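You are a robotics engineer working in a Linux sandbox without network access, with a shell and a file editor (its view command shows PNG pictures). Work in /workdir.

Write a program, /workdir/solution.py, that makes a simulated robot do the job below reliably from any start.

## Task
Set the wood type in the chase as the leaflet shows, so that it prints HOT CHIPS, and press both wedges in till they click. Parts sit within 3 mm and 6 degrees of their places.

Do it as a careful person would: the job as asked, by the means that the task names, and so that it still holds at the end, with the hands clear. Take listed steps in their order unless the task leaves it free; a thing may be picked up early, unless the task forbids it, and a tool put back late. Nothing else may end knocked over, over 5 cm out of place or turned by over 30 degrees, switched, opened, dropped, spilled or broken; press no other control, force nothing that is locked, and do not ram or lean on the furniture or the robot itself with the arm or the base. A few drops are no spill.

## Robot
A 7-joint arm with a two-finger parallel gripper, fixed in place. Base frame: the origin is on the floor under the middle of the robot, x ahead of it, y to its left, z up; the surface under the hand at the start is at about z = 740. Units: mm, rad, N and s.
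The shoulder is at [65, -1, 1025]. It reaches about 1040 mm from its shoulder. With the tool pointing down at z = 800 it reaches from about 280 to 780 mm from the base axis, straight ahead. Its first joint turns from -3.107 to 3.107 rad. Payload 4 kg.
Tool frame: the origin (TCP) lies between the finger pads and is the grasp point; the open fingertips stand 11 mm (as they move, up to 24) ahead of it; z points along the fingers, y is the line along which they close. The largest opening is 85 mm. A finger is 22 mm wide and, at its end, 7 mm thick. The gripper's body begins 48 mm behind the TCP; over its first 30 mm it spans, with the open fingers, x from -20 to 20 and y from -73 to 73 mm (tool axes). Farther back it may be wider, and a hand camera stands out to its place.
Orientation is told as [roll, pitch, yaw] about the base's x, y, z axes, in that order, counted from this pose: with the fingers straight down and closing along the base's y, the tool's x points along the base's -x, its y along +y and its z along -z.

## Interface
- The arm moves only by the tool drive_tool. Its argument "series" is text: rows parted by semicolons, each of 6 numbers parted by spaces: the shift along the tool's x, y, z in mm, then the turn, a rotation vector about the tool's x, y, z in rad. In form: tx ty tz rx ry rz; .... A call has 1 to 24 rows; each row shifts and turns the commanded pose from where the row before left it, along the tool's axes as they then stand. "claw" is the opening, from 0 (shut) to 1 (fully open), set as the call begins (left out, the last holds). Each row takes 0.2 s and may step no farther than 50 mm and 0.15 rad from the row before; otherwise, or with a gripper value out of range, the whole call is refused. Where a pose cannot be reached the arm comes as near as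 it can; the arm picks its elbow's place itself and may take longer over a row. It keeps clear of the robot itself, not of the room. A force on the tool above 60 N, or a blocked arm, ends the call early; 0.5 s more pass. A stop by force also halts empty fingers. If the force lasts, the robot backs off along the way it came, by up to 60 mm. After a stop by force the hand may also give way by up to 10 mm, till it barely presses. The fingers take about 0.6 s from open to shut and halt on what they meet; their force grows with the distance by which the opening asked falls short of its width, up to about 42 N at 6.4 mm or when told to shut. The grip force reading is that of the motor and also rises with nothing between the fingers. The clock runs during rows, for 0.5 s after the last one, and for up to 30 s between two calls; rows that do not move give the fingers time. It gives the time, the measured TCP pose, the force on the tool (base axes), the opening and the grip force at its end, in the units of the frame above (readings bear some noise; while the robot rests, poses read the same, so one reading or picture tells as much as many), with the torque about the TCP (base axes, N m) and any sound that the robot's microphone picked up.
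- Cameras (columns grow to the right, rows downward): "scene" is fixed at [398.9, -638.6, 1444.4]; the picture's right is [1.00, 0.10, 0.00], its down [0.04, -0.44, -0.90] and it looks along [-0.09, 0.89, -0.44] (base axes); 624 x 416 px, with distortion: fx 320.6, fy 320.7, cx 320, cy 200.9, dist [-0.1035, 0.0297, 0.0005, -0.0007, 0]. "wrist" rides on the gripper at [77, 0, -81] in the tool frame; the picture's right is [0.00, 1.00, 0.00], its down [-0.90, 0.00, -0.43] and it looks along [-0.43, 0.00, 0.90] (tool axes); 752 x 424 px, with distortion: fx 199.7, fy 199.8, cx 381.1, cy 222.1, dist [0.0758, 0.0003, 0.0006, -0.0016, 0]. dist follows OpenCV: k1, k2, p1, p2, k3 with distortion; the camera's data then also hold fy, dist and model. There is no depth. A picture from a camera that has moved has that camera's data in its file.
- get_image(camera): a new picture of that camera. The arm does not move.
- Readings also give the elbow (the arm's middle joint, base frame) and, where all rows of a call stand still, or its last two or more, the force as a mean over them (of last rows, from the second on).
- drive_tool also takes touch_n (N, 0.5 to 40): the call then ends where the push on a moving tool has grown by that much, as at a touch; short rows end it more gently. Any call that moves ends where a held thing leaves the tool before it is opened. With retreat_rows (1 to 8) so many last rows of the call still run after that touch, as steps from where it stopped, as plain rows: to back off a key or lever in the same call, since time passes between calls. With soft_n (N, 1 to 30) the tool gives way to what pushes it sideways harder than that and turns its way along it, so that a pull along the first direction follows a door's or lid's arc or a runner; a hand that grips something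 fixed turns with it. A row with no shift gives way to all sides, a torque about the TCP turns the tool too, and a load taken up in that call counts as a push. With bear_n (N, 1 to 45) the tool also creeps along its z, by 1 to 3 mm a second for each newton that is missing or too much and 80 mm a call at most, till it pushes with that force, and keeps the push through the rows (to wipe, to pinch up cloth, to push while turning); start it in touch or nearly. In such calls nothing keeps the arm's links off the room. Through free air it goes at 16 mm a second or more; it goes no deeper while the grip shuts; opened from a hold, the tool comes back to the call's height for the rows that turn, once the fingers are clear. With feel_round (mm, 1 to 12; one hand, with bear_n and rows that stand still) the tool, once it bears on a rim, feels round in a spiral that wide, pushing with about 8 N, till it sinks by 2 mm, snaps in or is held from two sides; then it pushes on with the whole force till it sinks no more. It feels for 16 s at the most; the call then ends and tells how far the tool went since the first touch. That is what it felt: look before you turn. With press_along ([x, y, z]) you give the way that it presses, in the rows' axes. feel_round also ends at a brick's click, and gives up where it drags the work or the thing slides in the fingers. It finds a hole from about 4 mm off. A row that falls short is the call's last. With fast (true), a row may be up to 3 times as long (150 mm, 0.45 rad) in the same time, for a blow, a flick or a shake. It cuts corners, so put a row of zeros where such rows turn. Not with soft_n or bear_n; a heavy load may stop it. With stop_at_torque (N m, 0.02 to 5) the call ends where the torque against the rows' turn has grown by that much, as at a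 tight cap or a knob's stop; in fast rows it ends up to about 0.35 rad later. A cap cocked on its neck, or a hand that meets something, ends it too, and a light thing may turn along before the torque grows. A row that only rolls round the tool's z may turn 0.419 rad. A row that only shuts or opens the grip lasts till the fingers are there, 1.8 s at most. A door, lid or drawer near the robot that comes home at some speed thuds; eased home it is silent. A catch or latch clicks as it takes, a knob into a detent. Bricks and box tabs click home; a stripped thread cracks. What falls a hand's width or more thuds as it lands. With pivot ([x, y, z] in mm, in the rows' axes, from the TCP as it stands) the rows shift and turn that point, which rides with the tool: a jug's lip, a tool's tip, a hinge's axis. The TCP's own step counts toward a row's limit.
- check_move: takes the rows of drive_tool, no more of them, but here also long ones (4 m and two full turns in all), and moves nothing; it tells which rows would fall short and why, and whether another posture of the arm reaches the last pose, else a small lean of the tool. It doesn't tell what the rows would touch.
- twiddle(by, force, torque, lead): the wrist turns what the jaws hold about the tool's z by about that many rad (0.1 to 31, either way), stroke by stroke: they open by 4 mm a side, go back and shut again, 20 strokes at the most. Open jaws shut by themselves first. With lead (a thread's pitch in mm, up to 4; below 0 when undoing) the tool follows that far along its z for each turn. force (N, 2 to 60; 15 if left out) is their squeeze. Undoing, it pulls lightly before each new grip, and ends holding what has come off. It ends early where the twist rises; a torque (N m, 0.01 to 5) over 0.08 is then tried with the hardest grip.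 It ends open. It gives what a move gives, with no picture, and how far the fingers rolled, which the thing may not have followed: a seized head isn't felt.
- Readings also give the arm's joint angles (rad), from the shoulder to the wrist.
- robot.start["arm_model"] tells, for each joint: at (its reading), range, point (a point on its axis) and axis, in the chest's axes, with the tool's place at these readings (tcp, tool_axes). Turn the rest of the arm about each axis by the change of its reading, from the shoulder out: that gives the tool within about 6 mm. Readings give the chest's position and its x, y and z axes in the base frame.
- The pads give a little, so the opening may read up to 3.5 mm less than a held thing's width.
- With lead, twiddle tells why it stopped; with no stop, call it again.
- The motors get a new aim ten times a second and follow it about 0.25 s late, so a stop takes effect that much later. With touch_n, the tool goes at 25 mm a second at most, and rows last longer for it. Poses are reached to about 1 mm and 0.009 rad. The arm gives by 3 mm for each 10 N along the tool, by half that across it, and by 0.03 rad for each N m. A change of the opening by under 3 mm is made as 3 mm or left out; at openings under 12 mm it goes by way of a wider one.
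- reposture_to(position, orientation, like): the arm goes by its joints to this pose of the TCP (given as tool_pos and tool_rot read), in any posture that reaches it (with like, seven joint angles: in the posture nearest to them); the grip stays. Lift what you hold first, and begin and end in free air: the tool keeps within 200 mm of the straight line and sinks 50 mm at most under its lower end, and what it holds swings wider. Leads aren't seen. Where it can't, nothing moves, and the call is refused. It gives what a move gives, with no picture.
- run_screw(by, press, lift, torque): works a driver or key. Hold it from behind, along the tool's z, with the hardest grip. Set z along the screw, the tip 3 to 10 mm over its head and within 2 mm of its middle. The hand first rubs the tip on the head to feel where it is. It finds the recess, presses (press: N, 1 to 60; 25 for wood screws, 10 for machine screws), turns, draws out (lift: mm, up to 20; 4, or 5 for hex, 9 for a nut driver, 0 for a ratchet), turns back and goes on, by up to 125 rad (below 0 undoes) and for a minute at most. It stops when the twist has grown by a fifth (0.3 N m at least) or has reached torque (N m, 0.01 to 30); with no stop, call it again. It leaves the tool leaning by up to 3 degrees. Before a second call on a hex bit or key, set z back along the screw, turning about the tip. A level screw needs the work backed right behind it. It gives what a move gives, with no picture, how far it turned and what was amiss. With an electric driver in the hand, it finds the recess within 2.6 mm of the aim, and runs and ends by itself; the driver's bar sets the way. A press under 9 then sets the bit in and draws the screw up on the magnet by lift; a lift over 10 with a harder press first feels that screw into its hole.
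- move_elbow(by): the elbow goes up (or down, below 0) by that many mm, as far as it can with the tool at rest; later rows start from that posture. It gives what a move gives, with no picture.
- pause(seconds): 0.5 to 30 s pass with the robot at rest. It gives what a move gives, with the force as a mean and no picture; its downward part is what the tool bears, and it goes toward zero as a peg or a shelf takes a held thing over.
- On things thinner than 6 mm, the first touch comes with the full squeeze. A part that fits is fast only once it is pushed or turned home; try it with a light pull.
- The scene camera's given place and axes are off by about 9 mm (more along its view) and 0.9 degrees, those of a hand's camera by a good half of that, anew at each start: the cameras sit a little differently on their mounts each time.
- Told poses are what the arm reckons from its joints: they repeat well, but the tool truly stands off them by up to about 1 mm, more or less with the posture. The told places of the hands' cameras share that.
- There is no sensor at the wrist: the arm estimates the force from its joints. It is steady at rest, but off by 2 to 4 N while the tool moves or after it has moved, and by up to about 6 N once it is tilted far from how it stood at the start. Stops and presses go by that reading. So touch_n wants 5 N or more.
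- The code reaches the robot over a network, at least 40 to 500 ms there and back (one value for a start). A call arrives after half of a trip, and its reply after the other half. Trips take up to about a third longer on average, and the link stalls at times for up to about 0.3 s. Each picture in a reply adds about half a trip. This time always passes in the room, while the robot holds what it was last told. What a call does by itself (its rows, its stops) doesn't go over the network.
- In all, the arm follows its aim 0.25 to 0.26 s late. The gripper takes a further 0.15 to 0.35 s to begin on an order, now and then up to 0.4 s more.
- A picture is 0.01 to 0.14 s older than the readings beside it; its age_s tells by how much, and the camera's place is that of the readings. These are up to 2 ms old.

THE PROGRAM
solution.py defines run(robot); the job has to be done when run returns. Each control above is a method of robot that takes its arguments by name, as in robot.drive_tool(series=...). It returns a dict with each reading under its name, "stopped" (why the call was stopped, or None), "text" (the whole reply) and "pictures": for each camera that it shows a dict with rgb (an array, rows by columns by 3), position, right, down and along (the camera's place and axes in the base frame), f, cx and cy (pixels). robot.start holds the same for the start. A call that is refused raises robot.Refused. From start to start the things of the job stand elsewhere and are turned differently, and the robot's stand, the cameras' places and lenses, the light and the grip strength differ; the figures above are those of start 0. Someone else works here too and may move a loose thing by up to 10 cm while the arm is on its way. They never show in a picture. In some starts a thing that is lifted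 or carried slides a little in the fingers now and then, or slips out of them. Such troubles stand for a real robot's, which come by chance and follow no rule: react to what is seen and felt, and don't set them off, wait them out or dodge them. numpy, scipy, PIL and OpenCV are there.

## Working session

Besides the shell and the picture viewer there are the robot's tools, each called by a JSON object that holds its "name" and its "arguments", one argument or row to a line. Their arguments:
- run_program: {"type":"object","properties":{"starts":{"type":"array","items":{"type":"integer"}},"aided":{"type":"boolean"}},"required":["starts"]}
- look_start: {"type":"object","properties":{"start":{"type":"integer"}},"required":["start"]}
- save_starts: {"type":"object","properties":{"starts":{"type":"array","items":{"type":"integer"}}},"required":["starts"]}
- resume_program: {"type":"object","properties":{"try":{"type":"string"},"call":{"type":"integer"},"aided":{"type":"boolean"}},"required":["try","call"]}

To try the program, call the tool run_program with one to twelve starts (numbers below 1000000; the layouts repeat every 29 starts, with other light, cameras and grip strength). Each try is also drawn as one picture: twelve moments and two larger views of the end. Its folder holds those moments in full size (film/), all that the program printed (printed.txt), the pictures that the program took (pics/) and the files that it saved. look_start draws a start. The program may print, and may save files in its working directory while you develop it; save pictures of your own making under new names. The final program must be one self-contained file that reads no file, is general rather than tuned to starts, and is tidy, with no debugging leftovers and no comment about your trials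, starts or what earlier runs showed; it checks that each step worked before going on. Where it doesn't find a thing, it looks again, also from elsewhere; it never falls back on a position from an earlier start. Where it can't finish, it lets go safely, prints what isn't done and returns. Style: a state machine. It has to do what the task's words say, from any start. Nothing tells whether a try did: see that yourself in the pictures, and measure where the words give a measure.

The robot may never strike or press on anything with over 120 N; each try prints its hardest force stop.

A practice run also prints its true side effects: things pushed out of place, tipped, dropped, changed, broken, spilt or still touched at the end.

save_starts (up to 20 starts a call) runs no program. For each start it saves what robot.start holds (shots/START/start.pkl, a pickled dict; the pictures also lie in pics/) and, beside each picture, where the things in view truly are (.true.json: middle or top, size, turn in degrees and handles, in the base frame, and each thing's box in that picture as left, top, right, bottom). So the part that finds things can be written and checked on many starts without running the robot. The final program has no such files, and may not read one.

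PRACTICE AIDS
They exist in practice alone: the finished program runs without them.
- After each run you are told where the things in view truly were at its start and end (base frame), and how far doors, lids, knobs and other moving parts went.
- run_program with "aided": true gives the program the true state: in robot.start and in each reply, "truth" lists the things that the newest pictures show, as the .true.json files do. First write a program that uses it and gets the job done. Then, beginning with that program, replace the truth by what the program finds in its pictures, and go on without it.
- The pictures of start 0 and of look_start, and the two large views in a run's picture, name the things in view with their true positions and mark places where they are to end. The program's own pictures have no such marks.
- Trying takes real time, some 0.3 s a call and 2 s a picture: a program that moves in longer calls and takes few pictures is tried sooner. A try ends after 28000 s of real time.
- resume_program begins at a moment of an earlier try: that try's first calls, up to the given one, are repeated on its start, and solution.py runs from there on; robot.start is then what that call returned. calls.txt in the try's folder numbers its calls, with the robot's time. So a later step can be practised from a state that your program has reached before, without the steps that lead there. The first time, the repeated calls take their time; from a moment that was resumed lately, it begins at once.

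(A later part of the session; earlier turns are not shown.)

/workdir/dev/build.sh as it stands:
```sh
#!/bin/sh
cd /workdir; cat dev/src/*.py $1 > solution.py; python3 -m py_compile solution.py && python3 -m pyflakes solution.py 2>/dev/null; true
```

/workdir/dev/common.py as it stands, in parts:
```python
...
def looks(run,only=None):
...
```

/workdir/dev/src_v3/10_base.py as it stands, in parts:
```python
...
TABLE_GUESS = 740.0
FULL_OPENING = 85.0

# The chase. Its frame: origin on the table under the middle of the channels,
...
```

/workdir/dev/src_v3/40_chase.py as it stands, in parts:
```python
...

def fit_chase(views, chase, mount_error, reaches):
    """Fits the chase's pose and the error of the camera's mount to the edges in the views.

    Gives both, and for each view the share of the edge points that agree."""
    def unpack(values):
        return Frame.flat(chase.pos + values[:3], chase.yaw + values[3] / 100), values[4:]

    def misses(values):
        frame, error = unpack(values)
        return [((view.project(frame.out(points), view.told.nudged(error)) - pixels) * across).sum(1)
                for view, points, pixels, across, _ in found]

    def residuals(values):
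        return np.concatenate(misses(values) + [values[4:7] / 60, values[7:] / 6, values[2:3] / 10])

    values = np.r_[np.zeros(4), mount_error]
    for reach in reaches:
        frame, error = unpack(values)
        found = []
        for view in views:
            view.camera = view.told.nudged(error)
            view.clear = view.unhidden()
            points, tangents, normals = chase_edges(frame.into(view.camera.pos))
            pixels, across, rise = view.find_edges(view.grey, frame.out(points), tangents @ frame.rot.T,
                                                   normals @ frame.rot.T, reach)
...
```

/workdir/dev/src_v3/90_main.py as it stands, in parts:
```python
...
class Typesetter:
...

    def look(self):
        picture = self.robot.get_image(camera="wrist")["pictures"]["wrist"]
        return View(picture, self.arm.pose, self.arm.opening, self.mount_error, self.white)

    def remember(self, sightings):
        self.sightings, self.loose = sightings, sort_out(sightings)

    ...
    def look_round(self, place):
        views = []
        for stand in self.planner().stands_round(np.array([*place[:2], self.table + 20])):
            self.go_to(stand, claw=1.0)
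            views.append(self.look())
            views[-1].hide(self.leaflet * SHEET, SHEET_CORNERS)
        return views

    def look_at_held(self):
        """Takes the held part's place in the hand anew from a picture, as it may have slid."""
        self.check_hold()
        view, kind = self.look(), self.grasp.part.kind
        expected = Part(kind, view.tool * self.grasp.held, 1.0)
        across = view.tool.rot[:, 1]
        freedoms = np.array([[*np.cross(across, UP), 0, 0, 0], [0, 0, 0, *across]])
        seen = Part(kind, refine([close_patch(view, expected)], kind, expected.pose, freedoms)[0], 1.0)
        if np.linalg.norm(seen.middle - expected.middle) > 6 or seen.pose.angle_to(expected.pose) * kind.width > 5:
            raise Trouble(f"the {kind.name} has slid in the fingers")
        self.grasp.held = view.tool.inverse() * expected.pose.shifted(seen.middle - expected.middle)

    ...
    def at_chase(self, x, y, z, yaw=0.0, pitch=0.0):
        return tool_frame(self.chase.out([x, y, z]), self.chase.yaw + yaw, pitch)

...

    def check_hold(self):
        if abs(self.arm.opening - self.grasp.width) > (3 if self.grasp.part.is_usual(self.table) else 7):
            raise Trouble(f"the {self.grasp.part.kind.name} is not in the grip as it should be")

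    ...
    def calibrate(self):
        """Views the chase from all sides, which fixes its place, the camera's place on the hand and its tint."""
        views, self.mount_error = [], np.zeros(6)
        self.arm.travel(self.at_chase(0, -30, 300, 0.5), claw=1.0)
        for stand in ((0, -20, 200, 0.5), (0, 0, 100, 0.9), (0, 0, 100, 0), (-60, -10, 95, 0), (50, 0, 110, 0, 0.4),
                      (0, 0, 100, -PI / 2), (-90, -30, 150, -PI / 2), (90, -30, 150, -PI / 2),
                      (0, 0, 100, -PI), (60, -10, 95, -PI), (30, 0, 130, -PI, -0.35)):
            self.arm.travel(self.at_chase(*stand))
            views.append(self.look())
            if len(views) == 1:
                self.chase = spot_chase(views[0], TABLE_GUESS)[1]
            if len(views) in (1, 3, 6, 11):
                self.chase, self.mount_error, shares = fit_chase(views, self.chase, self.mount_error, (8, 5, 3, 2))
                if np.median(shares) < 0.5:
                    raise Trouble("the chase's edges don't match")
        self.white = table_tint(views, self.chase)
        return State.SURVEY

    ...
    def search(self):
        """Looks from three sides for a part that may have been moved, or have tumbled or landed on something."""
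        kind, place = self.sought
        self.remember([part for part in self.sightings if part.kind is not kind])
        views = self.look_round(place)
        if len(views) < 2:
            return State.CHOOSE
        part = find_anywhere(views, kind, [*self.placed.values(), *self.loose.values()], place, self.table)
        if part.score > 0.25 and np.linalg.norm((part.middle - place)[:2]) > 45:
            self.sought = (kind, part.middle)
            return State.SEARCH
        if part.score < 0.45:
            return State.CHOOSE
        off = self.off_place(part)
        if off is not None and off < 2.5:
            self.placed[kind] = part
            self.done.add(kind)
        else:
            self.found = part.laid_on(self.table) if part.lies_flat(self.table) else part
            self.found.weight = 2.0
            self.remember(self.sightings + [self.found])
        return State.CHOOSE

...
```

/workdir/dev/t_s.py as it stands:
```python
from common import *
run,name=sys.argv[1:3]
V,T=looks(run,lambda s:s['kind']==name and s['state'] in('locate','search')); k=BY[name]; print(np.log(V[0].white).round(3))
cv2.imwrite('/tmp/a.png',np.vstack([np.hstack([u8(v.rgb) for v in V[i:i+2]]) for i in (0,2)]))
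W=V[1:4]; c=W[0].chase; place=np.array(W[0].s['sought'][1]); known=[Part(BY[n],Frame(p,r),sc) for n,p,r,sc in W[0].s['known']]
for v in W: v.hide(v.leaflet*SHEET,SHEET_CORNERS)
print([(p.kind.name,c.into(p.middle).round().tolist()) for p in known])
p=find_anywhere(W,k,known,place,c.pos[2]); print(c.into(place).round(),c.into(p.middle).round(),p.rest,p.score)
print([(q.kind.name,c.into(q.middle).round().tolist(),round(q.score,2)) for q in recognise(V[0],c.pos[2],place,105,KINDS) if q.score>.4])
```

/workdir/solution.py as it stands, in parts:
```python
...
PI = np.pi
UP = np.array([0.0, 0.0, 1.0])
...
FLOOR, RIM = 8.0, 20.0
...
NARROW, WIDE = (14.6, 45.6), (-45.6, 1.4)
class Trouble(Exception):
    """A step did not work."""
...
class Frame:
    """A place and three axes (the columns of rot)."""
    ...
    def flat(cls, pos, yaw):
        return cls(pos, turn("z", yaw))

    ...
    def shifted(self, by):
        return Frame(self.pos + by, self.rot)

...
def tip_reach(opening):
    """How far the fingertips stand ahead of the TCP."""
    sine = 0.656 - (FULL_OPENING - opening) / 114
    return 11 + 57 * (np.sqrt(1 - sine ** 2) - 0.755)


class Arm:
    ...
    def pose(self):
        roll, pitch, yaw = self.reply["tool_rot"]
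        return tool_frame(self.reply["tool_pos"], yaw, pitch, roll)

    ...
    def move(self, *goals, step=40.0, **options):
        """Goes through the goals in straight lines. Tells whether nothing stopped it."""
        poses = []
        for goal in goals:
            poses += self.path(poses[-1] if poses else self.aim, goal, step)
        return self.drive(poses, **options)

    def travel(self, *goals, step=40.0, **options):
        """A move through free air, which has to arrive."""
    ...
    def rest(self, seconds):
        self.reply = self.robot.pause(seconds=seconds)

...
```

```bash
cd /workdir; python3 - <<'E'
p='dev/src/40_chase.py'; s=open(p).read()
s=s.replace('''    """Fits the chase's pose and the error of the camera's mount to the edges in the views.
''','''    """Fits the chase's pose, at its given height, and the error of the camera's mount to the edges in the views.
''').replace('def fit_chase(views, chase, mount_error, reaches):','def fit_chase(views, chase, mount_error):')
s=s.replace('return Frame.flat(chase.pos + values[:3], chase.yaw + values[3] / 100), values[4:]','return Frame.flat(chase.pos + [*values[:2], 0], chase.yaw + values[2] / 100), values[3:]')
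s=s.replace('[values[4:7] / 60, values[7:] / 6, values[2:3] / 10]','[values[3:6] / 60, values[6:] / 6]').replace('np.r_[np.zeros(4), mount_error]','np.r_[np.zeros(3), mount_error]').replace('for reach in reaches:','for reach in (8, 5, 3, 2):')
open(p,'w').write(s)
p='dev/src/90_main.py'; s=open(p).read()
a=s.index('            if len(views) in (1, 3, 6, 11):'); b=s.index('        self.white = table_tint')
s=s[:a]+'''            if len(views) in (1, 3, 6, 11):
                self.match_chase(views)
        self.feel_height()
        self.match_chase(views)
'''+s[b:]
s=s.replace('''    def look(self):
        picture =''','''    def look(self):
        self.arm.rest(0.5)
        picture =''')
s=s.replace('''    def remember(self, sightings):''','''    def match_chase(self, views):
        self.chase, self.mount_error, shares = fit_chase(views, self.chase, self.mount_error)
        if np.median(shares) < 0.5:
            raise Trouble("the chase's edges don't match")

    def remember(self, sightings):''')
s=s.replace('''    def check_hold(self):''','''    def feel_height(self):
        """Touches the wide channel's floor with the shut fingertips: pictures tell its height only roughly."""
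        arm = self.arm
        floor = self.at_chase(0, np.mean(WIDE), FLOOR + tip_reach(0), PI)
        arm.travel(floor.shifted(UP * 70), claw=0.0)
        arm.travel(floor.shifted(UP * 20), step=10)
        touched = not arm.move(floor.shifted(-UP * 15), step=1.5, touch_n=8)
        rise = arm.pose.pos[2] - floor.pos[2]
        arm.travel(floor.shifted(UP * 70), step=15)
        if not touched:
            raise Trouble("the chase's floor can't be felt")
        self.chase = self.chase.shifted(UP * rise)

    def check_hold(self):''')
open(p,'w').write(s)
E
cat dev/hook_early.py; dev/build.sh "dev/hook_log.py dev/hook_early.py"; grep -n "def calibrate" -A20 solution.py
```

```text
_cal=Typesetter.calibrate
def _early(self):
    _cal(self); return State.DONE
Typesetter.calibrate=_early
_sc=spot_chase
def spot_chase(*a):
    r=_sc(*a); _log(' spot',round(float(r[0]),2),r[1].pos.round(),round(np.degrees(wrap(r[1].yaw)))); return r
_st=Arm.straighten_to
def _stl(self,g):
    j=self.reply['joint angles']; r=_st(self,g); _log(' straighten',r,np.round(j,1).tolist(),np.round(self.reply['joint angles'],1).tolist(),self.reply['clock']); return r
Arm.straighten_to=_stl
1351:    def calibrate(self):
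1352-        """Views the chase from all sides, which fixes its place, the camera's place on the hand and its tint."""
1353-        views, self.mount_error = [], np.zeros(6)
1354-        self.arm.travel(self.at_chase(0, -30, 300, 0.5), claw=1.0)
1355-        for stand in ((0, -20, 200, 0.5), (0, 0, 100, 0.9), (0, 0, 100, 0), (-60, -10, 95, 0), (50, 0, 110, 0, 0.4),
1356-                      (0, 0, 100, -PI / 2), (-90, -30, 150, -PI / 2), (90, -30, 150, -PI / 2),
1357-                      (0, 0, 100, -PI), (60, -10, 95, -PI), (30, 0, 130, -PI, -0.35)):
1358-            self.arm.travel(self.at_chase(*stand))
1359-            views.append(self.look())
1360-            if len(views) == 1:
1361-                self.chase = spot_chase(views[0], TABLE_GUESS)[1]
1362-            if len(views) in (1, 3, 6, 11):
1363-                self.match_chase(views)
1364-        self.feel_height()
1365-        self.match_chase(views)
1366-        self.white = table_tint(views, self.chase)
1367-        return State.SURVEY
1368-
1369-    def survey(self):
1370-        """Looks over the whole work area for the leaflet and the loose parts."""
1371-        stands = [(x, -80, 190, -PI / 2, 0) for x in (-270, -90, 90, 270)]
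```

```bash
cd /workdir; python3 - <<'E'
p='dev/src/90_main.py'; s=open(p).read()
s=s.replace('''        self.check_hold()
        view, kind = self.look(), self.grasp.part.kind
''','''        view, kind = self.look(), self.grasp.part.kind
        self.check_hold()
''')
open(p,'w').write(s)
E
dev/build.sh "dev/hook_log.py dev/hook_early.py"
```

```text
(no output)
```

{"name": "run_program", "arguments": {
  "starts": [3026,3030,3024,3035]
}}

```text
start 3026: the program ran to its end; ended at 58 s after 43 calls; force stops 0; side effects: none; picture: runs/022_start3026/film.png
truly, at the start (base frame, mm): chip picture block middle [242.0, 407.0, 752.0], turned 164.0 degrees; small letter t block middle [502.0, 273.0, 752.0], turned -38.0 degrees; small letter o block middle [241.0, 836.0, 752.0], turned 90.0 degrees; small letter h block middle [253.0, 653.0, 752.0], turned 50.0 degrees; large letter s block middle [215.0, 512.0, 752.0], turned 67.0 degrees; large letter p block middle [142.0, 451.0, 752.0], turned 162.0 degrees; large letter i block middle [339.0, 293.0, 752.0], turned 167.0 degrees; large letter h block middle [475.0, 509.0, 752.0], turned -133.0 degrees; large letter c block middle [640.0, 364.0, 752.0], turned -139.0 degrees; short wedge middle [96.0, 519.0, 748.0], turned 19.0 degrees; long wedge middle [138.0, 604.0, 748.0], turned -58.0 degrees; tube lid middle [-52.0, 641.0, 748.0], turned -45.0 degrees; tube lid middle [10.0, 704.0, 748.0], turned -45.0 degrees; fake chip stack middle [-108.0, 698.0, 758.0], turned -45.0 degrees; tube lid middle [73.0, 766.0, 748.0], turned -45.0 degrees; fake chip stack middle [-46.0, 760.0, 758.0], turned -45.0 degrees
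truly, at the end (base frame, mm): chip picture block middle [242.0, 407.0, 752.0], turned 164.0 degrees; small letter t block middle [502.0, 273.0, 752.0], turned -38.0 degrees; small letter o block middle [241.0, 836.0, 752.0], turned 90.0 degrees; small letter h block middle [253.0, 653.0, 752.0], turned 50.0 degrees; large letter s block middle [215.0, 512.0, 752.0], turned 67.0 degrees; large letter p block middle [142.0, 451.0, 752.0], turned 162.0 degrees; large letter i block middle [339.0, 293.0, 752.0], turned 167.0 degrees; large letter h block middle [475.0, 509.0, 752.0], turned -133.0 degrees; large letter c block middle [640.0, 364.0, 752.0], turned -139.0 degrees; short wedge middle [96.0, 519.0, 748.0], turned 19.0 degrees; long wedge middle [138.0, 604.0, 748.0], turned -58.0 degrees; title type leaflet middle [530.0, 672.0, 873.0], turned -46.0 degrees; proof card middle [708.0, 433.0, 741.0], turned -52.0 degrees; tube lid middle [73.0, 766.0, 748.0], turned -45.0 degrees; tube lid middle [10.0, 704.0, 748.0], turned -45.0 degrees; tube lid middle [-52.0, 641.0, 748.0], turned -45.0 degrees
Not done: picture block, small T, small O, small H, short wedge, large S, large P, large I, large H, large C, long wedge

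start 3030: the program ran to its end; ended at 62 s after 46 calls; force stops 0; side effects: none; picture: runs/022_start3030/film.png
truly, at the start (base frame, mm): chip picture block middle [64.0, 457.0, 752.0], turned 145.0 degrees; small letter t block middle [247.0, 342.0, 752.0], turned -132.0 degrees; small letter o block middle [198.0, 658.0, 752.0], turned 93.0 degrees; small letter h block middle [305.0, 300.0, 752.0], turned 109.0 degrees; large letter s block middle [156.0, 477.0, 752.0], turned -178.0 degrees; large letter p block middle [111.0, 605.0, 752.0], turned 155.0 degrees; large letter i block middle [462.0, 322.0, 752.0], turned 1.0 degrees; large letter h block middle [301.0, 615.0, 752.0], turned 97.0 degrees; large letter c block middle [272.0, 225.0, 752.0], turned 101.0 degrees; short wedge middle [234.0, 584.0, 748.0], turned 24.0 degrees; long wedge middle [495.0, 236.0, 748.0], turned 121.0 degrees; tube lid middle [-87.0, 606.0, 748.0], turned -45.0 degrees; tube lid middle [-25.0, 668.0, 748.0], turned -45.0 degrees; fake chip stack middle [-144.0, 663.0, 758.0], turned -45.0 degrees; fake chip stack middle [-81.0, 725.0, 758.0], turned -45.0 degrees; tube lid middle [37.0, 730.0, 748.0], turned -45.0 degrees
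truly, at the end (base frame, mm): chip picture block middle [64.0, 457.0, 752.0], turned 145.0 degrees; small letter t block middle [247.0, 342.0, 752.0], turned -132.0 degrees; small letter o block middle [198.0, 658.0, 752.0], turned 93.0 degrees; small letter h block middle [305.0, 300.0, 752.0], turned 109.0 degrees; large letter s block middle [156.0, 477.0, 752.0], turned -178.0 degrees; large letter p block middle [111.0, 605.0, 752.0], turned 155.0 degrees; large letter i block middle [462.0, 322.0, 752.0], turned 1.0 degrees; large letter h block middle [301.0, 615.0, 752.0], turned 97.0 degrees; large letter c block middle [272.0, 225.0, 752.0], turned 101.0 degrees; short wedge middle [234.0, 584.0, 748.0], turned 24.0 degrees; long wedge middle [495.0, 236.0, 748.0], turned 121.0 degrees; title type leaflet middle [502.0, 637.0, 873.0], turned -41.0 degrees; proof card middle [673.0, 398.0, 741.0], turned -52.0 degrees; tube lid middle [37.0, 730.0, 748.0], turned -45.0 degrees; tube lid middle [-25.0, 668.0, 748.0], turned -45.0 degrees; tube lid middle [-87.0, 606.0, 748.0], turned -45.0 degrees
Not done: picture block, small T, small O, small H, short wedge, large S, large P, large I, large H, large C, long wedge

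start 3024: the program ran to its end; ended at 65 s after 44 calls; force stops 0; side effects: none; picture: runs/022_start3024/film.png
truly, at the start (base frame, mm): chip picture block middle [336.0, 460.0, 752.0], turned -41.0 degrees; small letter t block middle [238.0, 429.0, 752.0], turned -111.0 degrees; small letter o block middle [291.0, 536.0, 752.0], turned -46.0 degrees; small letter h block middle [258.0, 679.0, 752.0], turned 17.0 degrees; large letter s block middle [524.0, 320.0, 752.0], turned -180.0 degrees; large letter p block middle [289.0, 752.0, 752.0], turned -30.0 degrees; large letter i block middle [660.0, 360.0, 752.0], turned 103.0 degrees; large letter h block middle [388.0, 718.0, 752.0], turned -144.0 degrees; large letter c block middle [442.0, 281.0, 752.0], turned -145.0 degrees; short wedge middle [342.0, 662.0, 748.0], turned -103.0 degrees; long wedge middle [440.0, 409.0, 748.0], turned -166.0 degrees
truly, at the end (base frame, mm): chip picture block middle [336.0, 460.0, 752.0], turned -41.0 degrees; small letter t block middle [238.0, 429.0, 752.0], turned -111.0 degrees; small letter o block middle [291.0, 536.0, 752.0], turned -46.0 degrees; small letter h block middle [258.0, 679.0, 752.0], turned 17.0 degrees; large letter s block middle [524.0, 320.0, 752.0], turned -180.0 degrees; large letter p block middle [289.0, 752.0, 752.0], turned -30.0 degrees; large letter h block middle [388.0, 718.0, 752.0], turned -144.0 degrees; large letter c block middle [442.0, 281.0, 752.0], turned -145.0 degrees; short wedge middle [342.0, 662.0, 748.0], turned -103.0 degrees; long wedge middle [440.0, 409.0, 748.0], turned -166.0 degrees; title type leaflet middle [620.0, 714.0, 873.0], turned -43.0 degrees; proof card middle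 [814.0, 468.0, 741.0], turned -52.0 degrees; tube lid middle [179.0, 801.0, 748.0], turned -45.0 degrees; tube lid middle [54.0, 677.0, 748.0], turned -45.0 degrees
Not done: picture block, small T, small O, small H, short wedge, large S, large P, large I, large H, large C, long wedge

start 3035: the program ran to its end; ended at 67 s after 43 calls; force stops 0; side effects: none; picture: runs/022_start3035/film.png
truly, at the start (base frame, mm): chip picture block middle [491.0, 421.0, 752.0], turned 146.0 degrees; small letter t block middle [588.0, 194.0, 752.0], turned -25.0 degrees; small letter o block middle [369.0, 231.0, 752.0], turned -55.0 degrees; small letter h block middle [190.0, 553.0, 752.0], turned 93.0 degrees; large letter s block middle [319.0, 272.0, 752.0], turned -150.0 degrees; large letter p block middle [219.0, 318.0, 752.0], turned 100.0 degrees; large letter i block middle [421.0, 203.0, 752.0], turned -99.0 degrees; large letter h block middle [258.0, 441.0, 752.0], turned -95.0 degrees; large letter c block middle [656.0, 246.0, 752.0], turned -124.0 degrees; short wedge middle [280.0, 200.0, 748.0], turned -166.0 degrees; long wedge middle [497.0, 116.0, 748.0], turned -157.0 degrees
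truly, at the end (base frame, mm): chip picture block middle [491.0, 421.0, 752.0], turned 146.0 degrees; small letter t block middle [588.0, 194.0, 752.0], turned -25.0 degrees; small letter o block middle [369.0, 231.0, 752.0], turned -55.0 degrees; small letter h block middle [190.0, 553.0, 752.0], turned 93.0 degrees; large letter s block middle [319.0, 272.0, 752.0], turned -150.0 degrees; large letter p block middle [219.0, 318.0, 752.0], turned 100.0 degrees; large letter i block middle [421.0, 203.0, 752.0], turned -99.0 degrees; large letter h block middle [258.0, 441.0, 752.0], turned -95.0 degrees; large letter c block middle [656.0, 246.0, 752.0], turned -124.0 degrees; short wedge middle [280.0, 200.0, 748.0], turned -166.0 degrees; long wedge middle [497.0, 116.0, 748.0], turned -157.0 degrees; title type leaflet middle [558.0, 569.0, 873.0], turned -47.0 degrees; proof card middle [779.0, 291.0, 741.0], turned -52.0 degrees; tube lid middle [143.0, 624.0, 748.0], turned -45.0 degrees; tube lid middle [81.0, 562.0, 748.0], turned -45.0 degrees; tube lid middle [19.0, 500.0, 748.0], turned -45.0 degrees
Not done: picture block, small T, small O, small H, short wedge, large S, large P, large I, large H, large C, long wedge
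```

```bash
cd /workdir; for d in runs/022*; do echo $d; grep -E " to8 | chase|TROUBLE" $d/log.txt | cut -c1-150; done; cd dev; python3 t_c2.py 022_start3026 022_start3030 022_start3024 022_start3035 2>&1 | grep -E "^0|0\. 0\. 0\. 0\. 0\.\] z|Error" | cut -c1-200
```

```text
runs/022_start3024
  43 t63 rows24 to8 at[-0.6,-21.9,32.2] miss[-0.5,0.2,-20.6] rpy[0.1,0.0,-180.0] F[0.4,-0.8,2.5] w0.0 j[1.1,-1.5]  stopped in row 19: the force on the
 chase [468.94 525.02 739.46] -45.02 [-0.05 -6.96  3.16  0.38  0.82  0.28]
runs/022_start3026
  42 t56 rows24 to8 at[0.0,-21.8,31.8] miss[0.0,0.2,-20.8] rpy[0.0,0.0,179.8] F[-0.4,-0.3,2.5] w0.0 j[1.0,-1.3]  stopped in row 19: the force on the t
 chase [361.26 489.52 739.06] -45.07 [ 2.26  4.68 -5.52 -0.22 -0.61  0.07]
runs/022_start3030
  43 t60 rows24 to8 at[-0.3,-21.1,32.1] miss[-0.3,1.0,-20.5] rpy[0.1,-0.1,179.8] F[-2.0,0.3,2.2] w0.0 j[0.9,-1.3]  stopped in row 17: the force on the
 chase [324.56 453.65 739.36] -45.02 [ 5.54 -6.24  3.73 -0.39 -0.09 -0.27]
runs/022_start3035
  42 t65 rows24 to8 at[-0.1,-22.0,31.5] miss[-0.1,0.2,-21.2] rpy[0.0,-0.1,-179.8] F[-0.6,1.1,2.7] w0.0 j[0.7,-1.1]  stopped in row 18: the force on th
 chase [432.96 345.99 738.76] -45.02 [ 2.52  0.98 -0.73 -0.84 -0.49  0.11]
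022_start3026 [361.3 489.5 740. ] [ 2.   5.2 -6.3 -0.1 -0.4 -0. ] [199.7 199.8] [381.1 222.1] [ 0.0758  0.0003  0.0006 -0.0016  0.    ]
  free [0. 0. 0. 0. 0.] z 739.5 mount [ 2.3  4.8 -5.9 -0.2 -0.6  0.1] lens [0. 0. 0. 0. 0.] med [0.2, 0.24, 0.2, 0.34, 0.3, 0.28, 0.3, 0.27, 0.32, 0.12, 0.28]
  free [0. 0. 0. 0. 0.] z 740 mount [ 2.3  5.1 -6.3 -0.2 -0.6  0.1] lens [0. 0. 0. 0. 0.] med [0.2, 0.24, 0.18, 0.33, 0.29, 0.29, 0.27, 0.27, 0.31, 0.14, 0.3]
022_start3030 [324.7 453.8 740. ] [ 5.7 -6.5  3.2 -0.6 -0.1 -0.3] [199.7 199.8] [381.1 222.1] [ 0.0758  0.0003  0.0006 -0.0016  0.    ]
  free [0. 0. 0. 0. 0.] z 740.4 mount [ 5.5 -5.9  2.9 -0.4 -0.1 -0.2] lens [0. 0. 0. 0. 0.] med 0.32
  free [0. 0. 0. 0. 0.] z 740 mount [ 5.5 -6.   3.2 -0.4 -0.1 -0.3] lens [0. 0. 0. 0. 0.] med 0.33
022_start3024 [469.  524.9 740. ] [-0.5 -6.4  2.8  0.5  1.   0.4] [199.7 199.8] [381.1 222.1] [ 0.0758  0.0003  0.0006 -0.0016  0.    ]
  free [0. 0. 0. 0. 0.] z 740.1 mount [ 0.  -6.8  2.7  0.3  0.8  0.3] lens [0. 0. 0. 0. 0.] med 0.26
  free [0. 0. 0. 0. 0.] z 740 mount [ 0.  -6.8  2.8  0.3  0.8  0.3] lens [0. 0. 0. 0. 0.] med 0.26
022_start3035 [433.  345.9 740. ] [ 2.3  1.6 -2.  -0.8 -0.4 -0.1] [199.7 199.8] [381.1 222.1] [ 0.0758  0.0003  0.0006 -0.0016  0.    ]
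  free [0. 0. 0. 0. 0.] z 739.4 mount [ 2.5  1.2 -1.2 -0.9 -0.5  0.1] lens [0. 0. 0. 0. 0.] med 0.36
  free [0. 0. 0. 0. 0.] z 740 mount [ 2.5  1.4 -1.7 -0.9 -0.5  0.1] lens [0. 0. 0. 0. 0.] med 0.37
```

```bash
cd /workdir; python3 - <<'E'
p='dev/src/90_main.py'; s=open(p).read()
s=s.replace('tip_reach(0)','SHUT_TIP_REACH'); open(p,'w').write(s)
p='dev/src/10_base.py'; s=open(p).read()
s=s.replace('FULL_OPENING = 85.0\n','FULL_OPENING, SHUT_TIP_REACH = 85.0, 24.0\n'); open(p,'w').write(s)
E
python3 dev/b2.py 021 | grep -v "3026\|does not go" | cut -c1-150 | grep -v "^== .*'RECOVER': 0" ; for s in 3024 3030; do grep -B8 -A14 "TROUBLE.*not in the grip" runs/021_start$s/log.txt | cut -c1-140 | awk '/^  [0-9]+ t/{n++; if(n>6) next} {print}'; done
```

```text
== 021_start3018 {'SURVEY': 1, 'PICK': 20, 'SEARCH': 6, 'ADJUST': 1, 'RECOVER': 3} low 0.84 end -0.1 0.4 0.2 0.1 -0.5 -0.0 -0.4 -0.6 -0.3 0.7 -0.5
    (row 7: the held thing left the tool)
    (row 8: the held thing left the tool)
    (row 13: the held thing left the tool)
     found small O other side [120,227,66] tilt 70 yaw -38 sc 0.00  ->CHOOSE
     found small O side [109,209,68] tilt 92 yaw -170 sc 0.23  ->CHOOSE
== 021_start3024 {'SURVEY': 1, 'PICK': 21, 'SEARCH': 0, 'ADJUST': 2, 'RECOVER': 1} low 0.83 end 0.4 0.2 -0.1 -0.1 -0.4 -0.1 -0.8 -0.3 -0.6 -0.3 -0.4
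    the short wedge is not in the grip as it should be
== 021_start3030 {'SURVEY': 1, 'PICK': 16, 'SEARCH': 0, 'ADJUST': 2, 'RECOVER': 1} low 0.86 end -0.6 -0.9 -0.9 -0.0 -0.4 -0.5 -0.5 0.5 0.1 0.3 -0.4
    the large C is not in the grip as it should be
== 021_start3033 {'SURVEY': 2, 'PICK': 18, 'SEARCH': 6, 'ADJUST': 1, 'RECOVER': 2} low 0.87 end -0.4 -0.9 -0.5 -0.5 -0.8 -0.3 -0.4 0.6 0.2 0.0 -0.8
    the small T is not in the grip as it should be
     found short wedge head [-213,-33,55] tilt 139 yaw 113 sc -0.00  ->CHOOSE
     found short wedge upright [239,65,49] tilt 36 yaw -171 sc 0.00  ->CHOOSE
     found short wedge other side [-12,157,67] tilt 108 yaw -153 sc 0.00  ->CHOOSE
    (row 15: the held thing left the tool)
== 021_start3044 {'SURVEY': 1, 'PICK': 25, 'SEARCH': 7, 'ADJUST': 2, 'RECOVER': 3} low 0.85 end -0.5 -0.8 -0.8 0.2 -0.5 -0.5 -1.2 -1.5 -1.5 0.2 -0.5
    (row 23: the held thing left the tool)
    (row 20: the held thing left the tool)
    the short wedge has slid in the fingers
  135 t237 rows1  at[-185.0,5.5,70.3] miss[-0.0,-0.1,-5.0] rpy[-0.2,8.4,-58.1] F[-1.1,0.3,1.2] w51.1 j[1.1,0.2]   
 plan short wedge other side shift pitch 0.15r0.00m20 score 0.99 [-186.2    8.4    8. ] room 8.0
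PICK short wedge
  137 t241 rows2 cl0.46 at[-185.0,5.6,58.1] miss[0.0,-0.0,-12.4] rpy[0.1,8.8,-57.9] F[-1.5,-0.2,0.5] w39.1 j[1.1,0.2]   
  138 t243 rows6 to10 at[-184.4,6.1,28.4] miss[0.3,0.2,-30.0] rpy[0.1,8.8,-57.9] F[-0.6,-0.1,1.5] w39.1 j[1.0,0.2]   
  139 t244 rows1 cl0 at[-184.4,6.1,28.3] miss[0.3,0.2,-0.2] rpy[0.1,8.8,-57.9] F[-0.6,-0.1,1.5] w0.0 j[1.0,0.2]   
  140 t245 rows1 cl0.46 at[-184.4,6.1,28.4] miss[0.3,0.2,-0.1] rpy[0.1,8.8,-57.9] F[-0.7,-0.1,1.4] w38.9 j[1.0,0.2]   
  141 t247 rows3  at[-185.1,6.3,70.5] miss[-0.4,0.3,42.0] rpy[0.1,8.8,-57.9] F[0.5,-1.1,-1.3] w38.9 j[1.1,0.2]   
TROUBLE the short wedge is not in the grip as it should be
RECOVER short wedge
CHOOSE short wedge
REVIEW short wedge
 review [(0.3, 0.93), (-0.0, 0.89), (-0.2, 0.85), (-0.2, 0.86)] []
CHOOSE short wedge
LOCATE short wedge
 plan short wedge side shift pitch 0.15r0.00m20 score 0.99 [-234.1  -26.4    8. ] room 8.0
  220 t375 rows8 cl0.79 at[124.5,-201.0,77.8] miss[108.9,-179.3,-8.5] rpy[-0.1,0.2,-33.3] F[-1.8,1.1,-0.4] w66.8 j[0.6,0.1]   
 plan large C upright insert pitch 0.0 score 0.92 [ 124.2 -199.8   11.4] room 8.0
PICK large C
  222 t377 rows3 cl0.65 at[124.3,-199.1,65.3] miss[0.1,1.2,-12.1] rpy[-0.1,0.2,-33.8] F[-1.6,2.0,-0.3] w54.7 j[0.6,0.1]   
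  223 t379 rows6 to10 at[124.1,-199.9,35.4] miss[-0.1,-0.3,-30.0] rpy[-0.2,0.2,-33.8] F[-1.8,0.3,2.1] w54.7 j[0.5,-0.0]   
  224 t380 rows1 cl0 at[124.2,-199.9,35.6] miss[0.1,-0.1,0.2] rpy[-0.1,0.2,-34.1] F[-1.1,0.6,2.0] w0.0 j[0.5,-0.0]   
  225 t382 rows1 cl0.65 at[124.2,-199.9,35.6] miss[0.1,-0.1,0.2] rpy[-0.1,0.2,-34.1] F[-1.3,0.7,1.8] w55.6 j[0.5,-0.0]   
  226 t383 rows3  at[124.7,-200.1,77.0] miss[0.6,-0.4,41.6] rpy[-0.1,0.2,-34.1] F[-1.1,0.8,-1.8] w55.6 j[0.6,0.1]   
TROUBLE the large C is not in the grip as it should be
RECOVER large C
CHOOSE large C
REVIEW large C
 review [(-0.4, 0.92), (-0.7, 0.88), (-0.7, 0.85), (0.1, 0.86), (-0.2, 1.0), (-0.2, 0.91), (-0.2, 0.95), (0.9, 0.92), (0.8, 0.92)] []
CHOOSE large C
LOCATE large C
 plan large C upright insert pitch 0.0 score 0.92 [ 185.  -179.1   11.4] room 8.0
PICK large C
```

```bash
cd /workdir; grep -v "^  [0-9]* t" runs/021_start3033/log.txt | grep -E "short wedge|leaflet" | grep -v "^CHOOSE\|^LOCATE\|^SEARCH" | head -9 | cut -c1-130; grep -B3 -A1 "TROUBLE" runs/021_start3018/log.txt | grep -B2 "TROUBLE" | cut -c1-110 | grep -v "^--" | tail -6;  grep -E "found|plan small O" runs/021_start3018/log.txt | cut -c1-120; cd dev; python3 t_s.py 021_start3033 "short wedge" | cut -c1-400
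```

```text
 leaflet [-18. 162.   0.] -41.0 0.85 suspects [[267.0, 219.0]]
   short wedge side [-293.  199.] 0.98 0.66
 found short wedge head [-213,-33,55] tilt 139 yaw 113 sc -0.00  ->CHOOSE
 found short wedge upright [239,65,49] tilt 36 yaw -171 sc 0.00  ->CHOOSE
 found short wedge other side [-12,157,67] tilt 108 yaw -153 sc 0.00  ->CHOOSE
SURVEY short wedge
 leaflet [-18. 162.   0.] -41.0 0.85 suspects [[267.0, 219.0]]
   short wedge side [-294.  199.] 0.98 0.66
 plan short wedge side shift pitch 0.75r0.00m17 score 0.99 [-293.3  199.3    8. ] room 8.0
  180 t324 rows3  at[293.7,-26.1,86.3] miss[0.3,-0.4,51.0] rpy[0.1,0.0,-138.3] F[-1.6,0.1,-0.5] w45.9 j[1.1,-0
  181 t326 rows11  at[56.4,-24.8,89.1] miss[-237.0,1.0,2.8] rpy[-5.1,0.0,-166.3] F[-1.6,-2.0,0.0] w15.7 j[0.8,
TROUBLE the arm was stopped on its way (stopped in row 8: the held thing left the tool; the commanded pose is 
  317 t618 rows3  at[209.8,-90.6,86.3] miss[-0.3,0.6,51.0] rpy[0.2,0.0,-26.0] F[-2.1,1.2,-0.9] w45.9 j[0.9,1.2
  318 t621 rows23  at[128.1,-55.9,87.8] miss[-81.9,35.2,2.0] rpy[-3.8,0.1,-106.5] F[-1.3,-1.4,0.7] w17.6 j[0.8
TROUBLE the arm was stopped on its way (stopped in row 13: the held thing left the tool; the commanded pose is
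 plan small O upright insert pitch 0.0 score 0.84 [-88.   79.8  11.4] room 7.0
 found short wedge side [25,-121,7] tilt 91 yaw 117 sc 0.98  ->CHOOSE
 found large S head [179,-30,10] tilt 178 yaw 162 sc 0.99  ->SEARCH
 found large S head [178,-30,10] tilt 179 yaw -18 sc 0.99  ->CHOOSE
 found large S other side [59,-141,13] tilt 89 yaw 20 sc 0.98  ->CHOOSE
 found large S upright [57,-140,11] tilt 1 yaw 178 sc 0.92  ->CHOOSE
 found large C upright [138,-65,11] tilt 1 yaw 87 sc 0.88  ->CHOOSE
[ 0.016  0.    -0.052]
[('picture block', [-48.0, 30.0, 19.0]), ('small T', [-1.0, 30.0, 19.0]), ('small O', [25.0, 30.0, 19.0]), ('small H', [52.0, 30.0, 19.0]), ('large P', [-228.0, -28.0, 11.0]), ('large C', [263.0, 40.0, 11.0]), ('long wedge', [-181.0, -200.0, 8.0]), ('large I', [198.0, -92.0, 11.0]), ('large S', [85.0, -127.0, 11.0]), ('large H', [-301.0, -146.0, 11.0])]
[-184. -192.   17.] [-173.  -68.   60.] end 2.580881118774414e-05
[('long wedge', [-181.0, -201.0, 8.0], np.float32(0.98)), ('short wedge', [-180.0, -208.0, 8.0], np.float32(0.92))]
```

View /tmp/a.png

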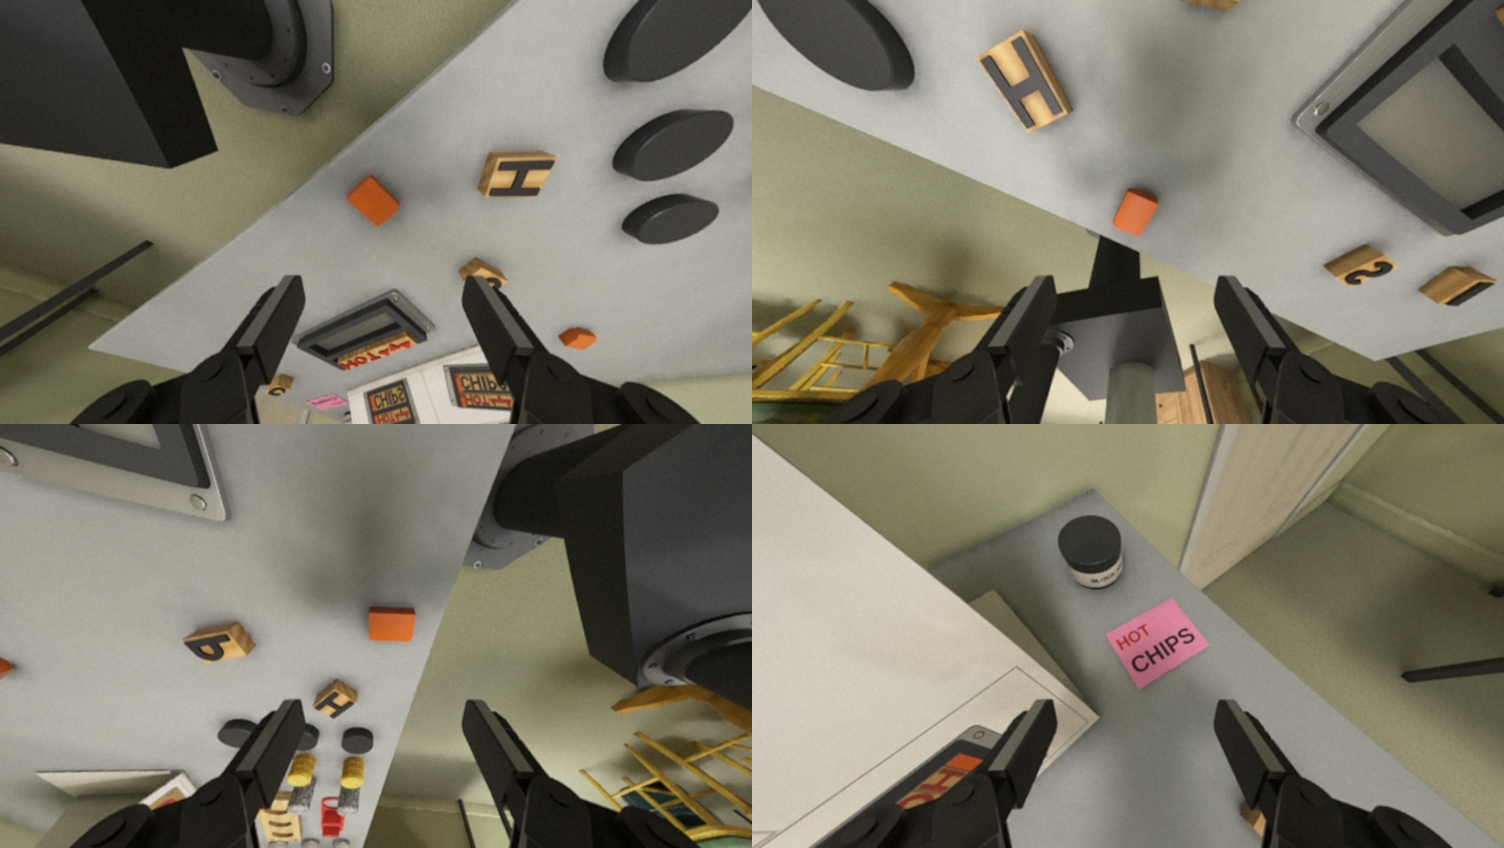

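```bash
cd /workdir; grep -m1 -B3 -A4 "^LOCATE short wedge" runs/021_start3033/log.txt | cut -c1-130; python3 - <<'E'
import json,numpy as np
last=None
for l in open('runs/021_start3033/looks.jsonl'):
    s=json.loads(l); w={n:(np.round(p).tolist(),round(sc,2)) for n,p,r,sc in s['known'] if 'wedge' in n}
    if w!=last and s['n']<200: print(s['n'],s['state'],s['kind'],w, s['sought'] and s['sought'][0])
    last=w
E
grep -E "found small O|^SEARCH|^SURVEY" runs/021_start30{18,19,22}/log.txt | grep -v 3018 | cut -c1-150; grep -A1 "^SURVEY" runs/021_start3022/log.txt | head -2
```

```text
  143 t282 rows14 cl1 at[-0.2,-45.4,124.9] miss[-52.3,-75.2,36.3] rpy[-0.1,0.2,-89.7] F[0.4,0.7,-0.1] w85.1 j[1.0,0.2]   
 review [(-0.1, 0.92), (-0.7, 0.88), (-0.3, 0.85), (-0.5, 0.86)] []
CHOOSE small H
LOCATE short wedge
SEARCH short wedge
  145 t289 rows21 cl1 at[-193.6,-204.7,133.6] miss[-193.6,-159.6,8.7] rpy[0.1,-8.6,53.5] F[-0.4,0.4,-0.7] w85.1 j[0.8,1.6]   
  147 t294 rows17 cl1 at[-192.9,-179.4,133.5] miss[0.8,25.4,-0.5] rpy[0.2,-8.6,-59.2] F[-0.9,-0.5,-0.1] w85.1 j[1.1,0.1]   
  149 t298 rows17 cl1 at[-169.0,-190.2,134.1] miss[23.5,-11.0,0.1] rpy[0.0,-8.8,-171.4] F[-0.7,1.8,-0.6] w85.1 j[0.9,-1.3]   
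4 find_chase None {} None
46 locate picture block {'short wedge': ([348.0, 768.0, 748.0], 0.98), 'long wedge': ([149.0, 417.0, 748.0], 0.97)} None
128 insert small H {'short wedge': ([165.0, 414.0, 774.0], 0.92)} small T
146 search short wedge {'long wedge': ([149.0, 417.0, 748.0], 0.97)} short wedge
183 locate short wedge {'short wedge': ([348.0, 769.0, 748.0], 0.98), 'long wedge': ([149.0, 417.0, 748.0], 0.97)} short wedge
193 search short wedge {'long wedge': ([149.0, 417.0, 748.0], 0.97)} short wedge
runs/021_start3019/log.txt:SURVEY None
runs/021_start3022/log.txt:SURVEY None
runs/021_start3022/log.txt:SEARCH picture block
runs/021_start3022/log.txt:SEARCH picture block
runs/021_start3022/log.txt:SEARCH small O
runs/021_start3022/log.txt: found small O other side [120,227,66] tilt 70 yaw -38 sc 0.00  ->CHOOSE
runs/021_start3022/log.txt:SEARCH small O
runs/021_start3022/log.txt: found small O side [109,209,68] tilt 92 yaw -170 sc 0.23  ->CHOOSE
runs/021_start3022/log.txt:SEARCH small O
runs/021_start3022/log.txt: found small O upright [-304,-29,12] tilt 0 yaw -76 sc 0.84  ->CHOOSE
SURVEY None
  28 t50 rows14 cl1 at[-270.1,-79.5,189.5] miss[-300.4,-79.8,58.6] rpy[-0.2,0.0,-89.8] F[-0.7,0.8,-0.5] w85.2 j[1.2,-0.7]   
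```

```bash
cd /workdir; python3 - <<'E'
p='dev/src/90_main.py'; s=open(p).read()
s=s.replace('''        self.remember([part for part in self.sightings if part.kind is not kind])
        views = self.look_round(place)''','''        self.remember([part for part in self.sightings
                       if part.kind is not kind or np.linalg.norm(part.middle - place) > 150])
        views = self.look_round(place)''')
open(p,'w').write(s)
E
grep -v "^  [0-9]* t" runs/021_start3022/log.txt | sed -n '5,52p' | grep -v "^CHOOSE\|cpu\|^LOCATE" | cut -c1-150
```

```text
SURVEY None
 leaflet [-64. 162.   0.] -47.3 0.85 suspects [[-304.0, -28.0], [267.0, 219.0], [143.0, 204.0]]
   short wedge side [-285.  -92.] 0.99 0.71
   long wedge side [-31. 113.] 0.98 0.68
   large S upright [ 201. -149.] 0.89 0.58
   picture block upright [ -15. -144.] 0.86 0.55
   large H upright [-202.  -47.] 0.82 0.54
   small T upright [ 130. -120.] 0.86 0.54
   large P upright [-121. -180.] 0.82 0.5
   small H upright [-104. -111.] 0.81 0.48
   large I upright [  58. -157.] 0.79 0.48
   large C upright [ 153. -215.] 0.76 0.42
SEARCH picture block
 found picture block upright [-59,-207,11] tilt 0 yaw -145 sc 0.90  ->SEARCH
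SEARCH picture block
 found picture block upright [-59,-207,11] tilt 1 yaw -145 sc 0.89  ->CHOOSE
 plan picture block upright insert pitch 0.0 score 0.91 [ -59.5 -207.1   11.4] room 8.0
PICK picture block
INSERT picture block
 slide -0.0 0.4
CHECK picture block
 set [-0.3 -1.   0. ] -0.1 0.9 drift 0.5
 plan small T upright insert pitch 0.0 score 0.86 [ 130.3 -120.4   11.4] room 8.0
PICK small T
INSERT small T
 slide 1.0 -0.4
CHECK small T
 set [ 0.5 -0.7  0. ] 0.3 0.82 drift 0.3
SEARCH small O
 found small O other side [120,227,66] tilt 70 yaw -38 sc 0.00  ->CHOOSE
SEARCH small O
```

```bash
cd /workdir; dev/build.sh; awk 'length>120{print FILENAME": "FNR}' solution.py; dev/build.sh dev/hook_log.py; rm -rf dev/src_v4; cp -r dev/src dev/src_v4; cat > dev/endcheck.py <<'E'
import sys,glob,os
for d in sorted(glob.glob(f'/workdir/runs/{sys.argv[1]}*'))[:1]: print(d,os.listdir(d)); print(open(d+'/printed.txt').read()[-300:])
E
```

```text
(no output)
```

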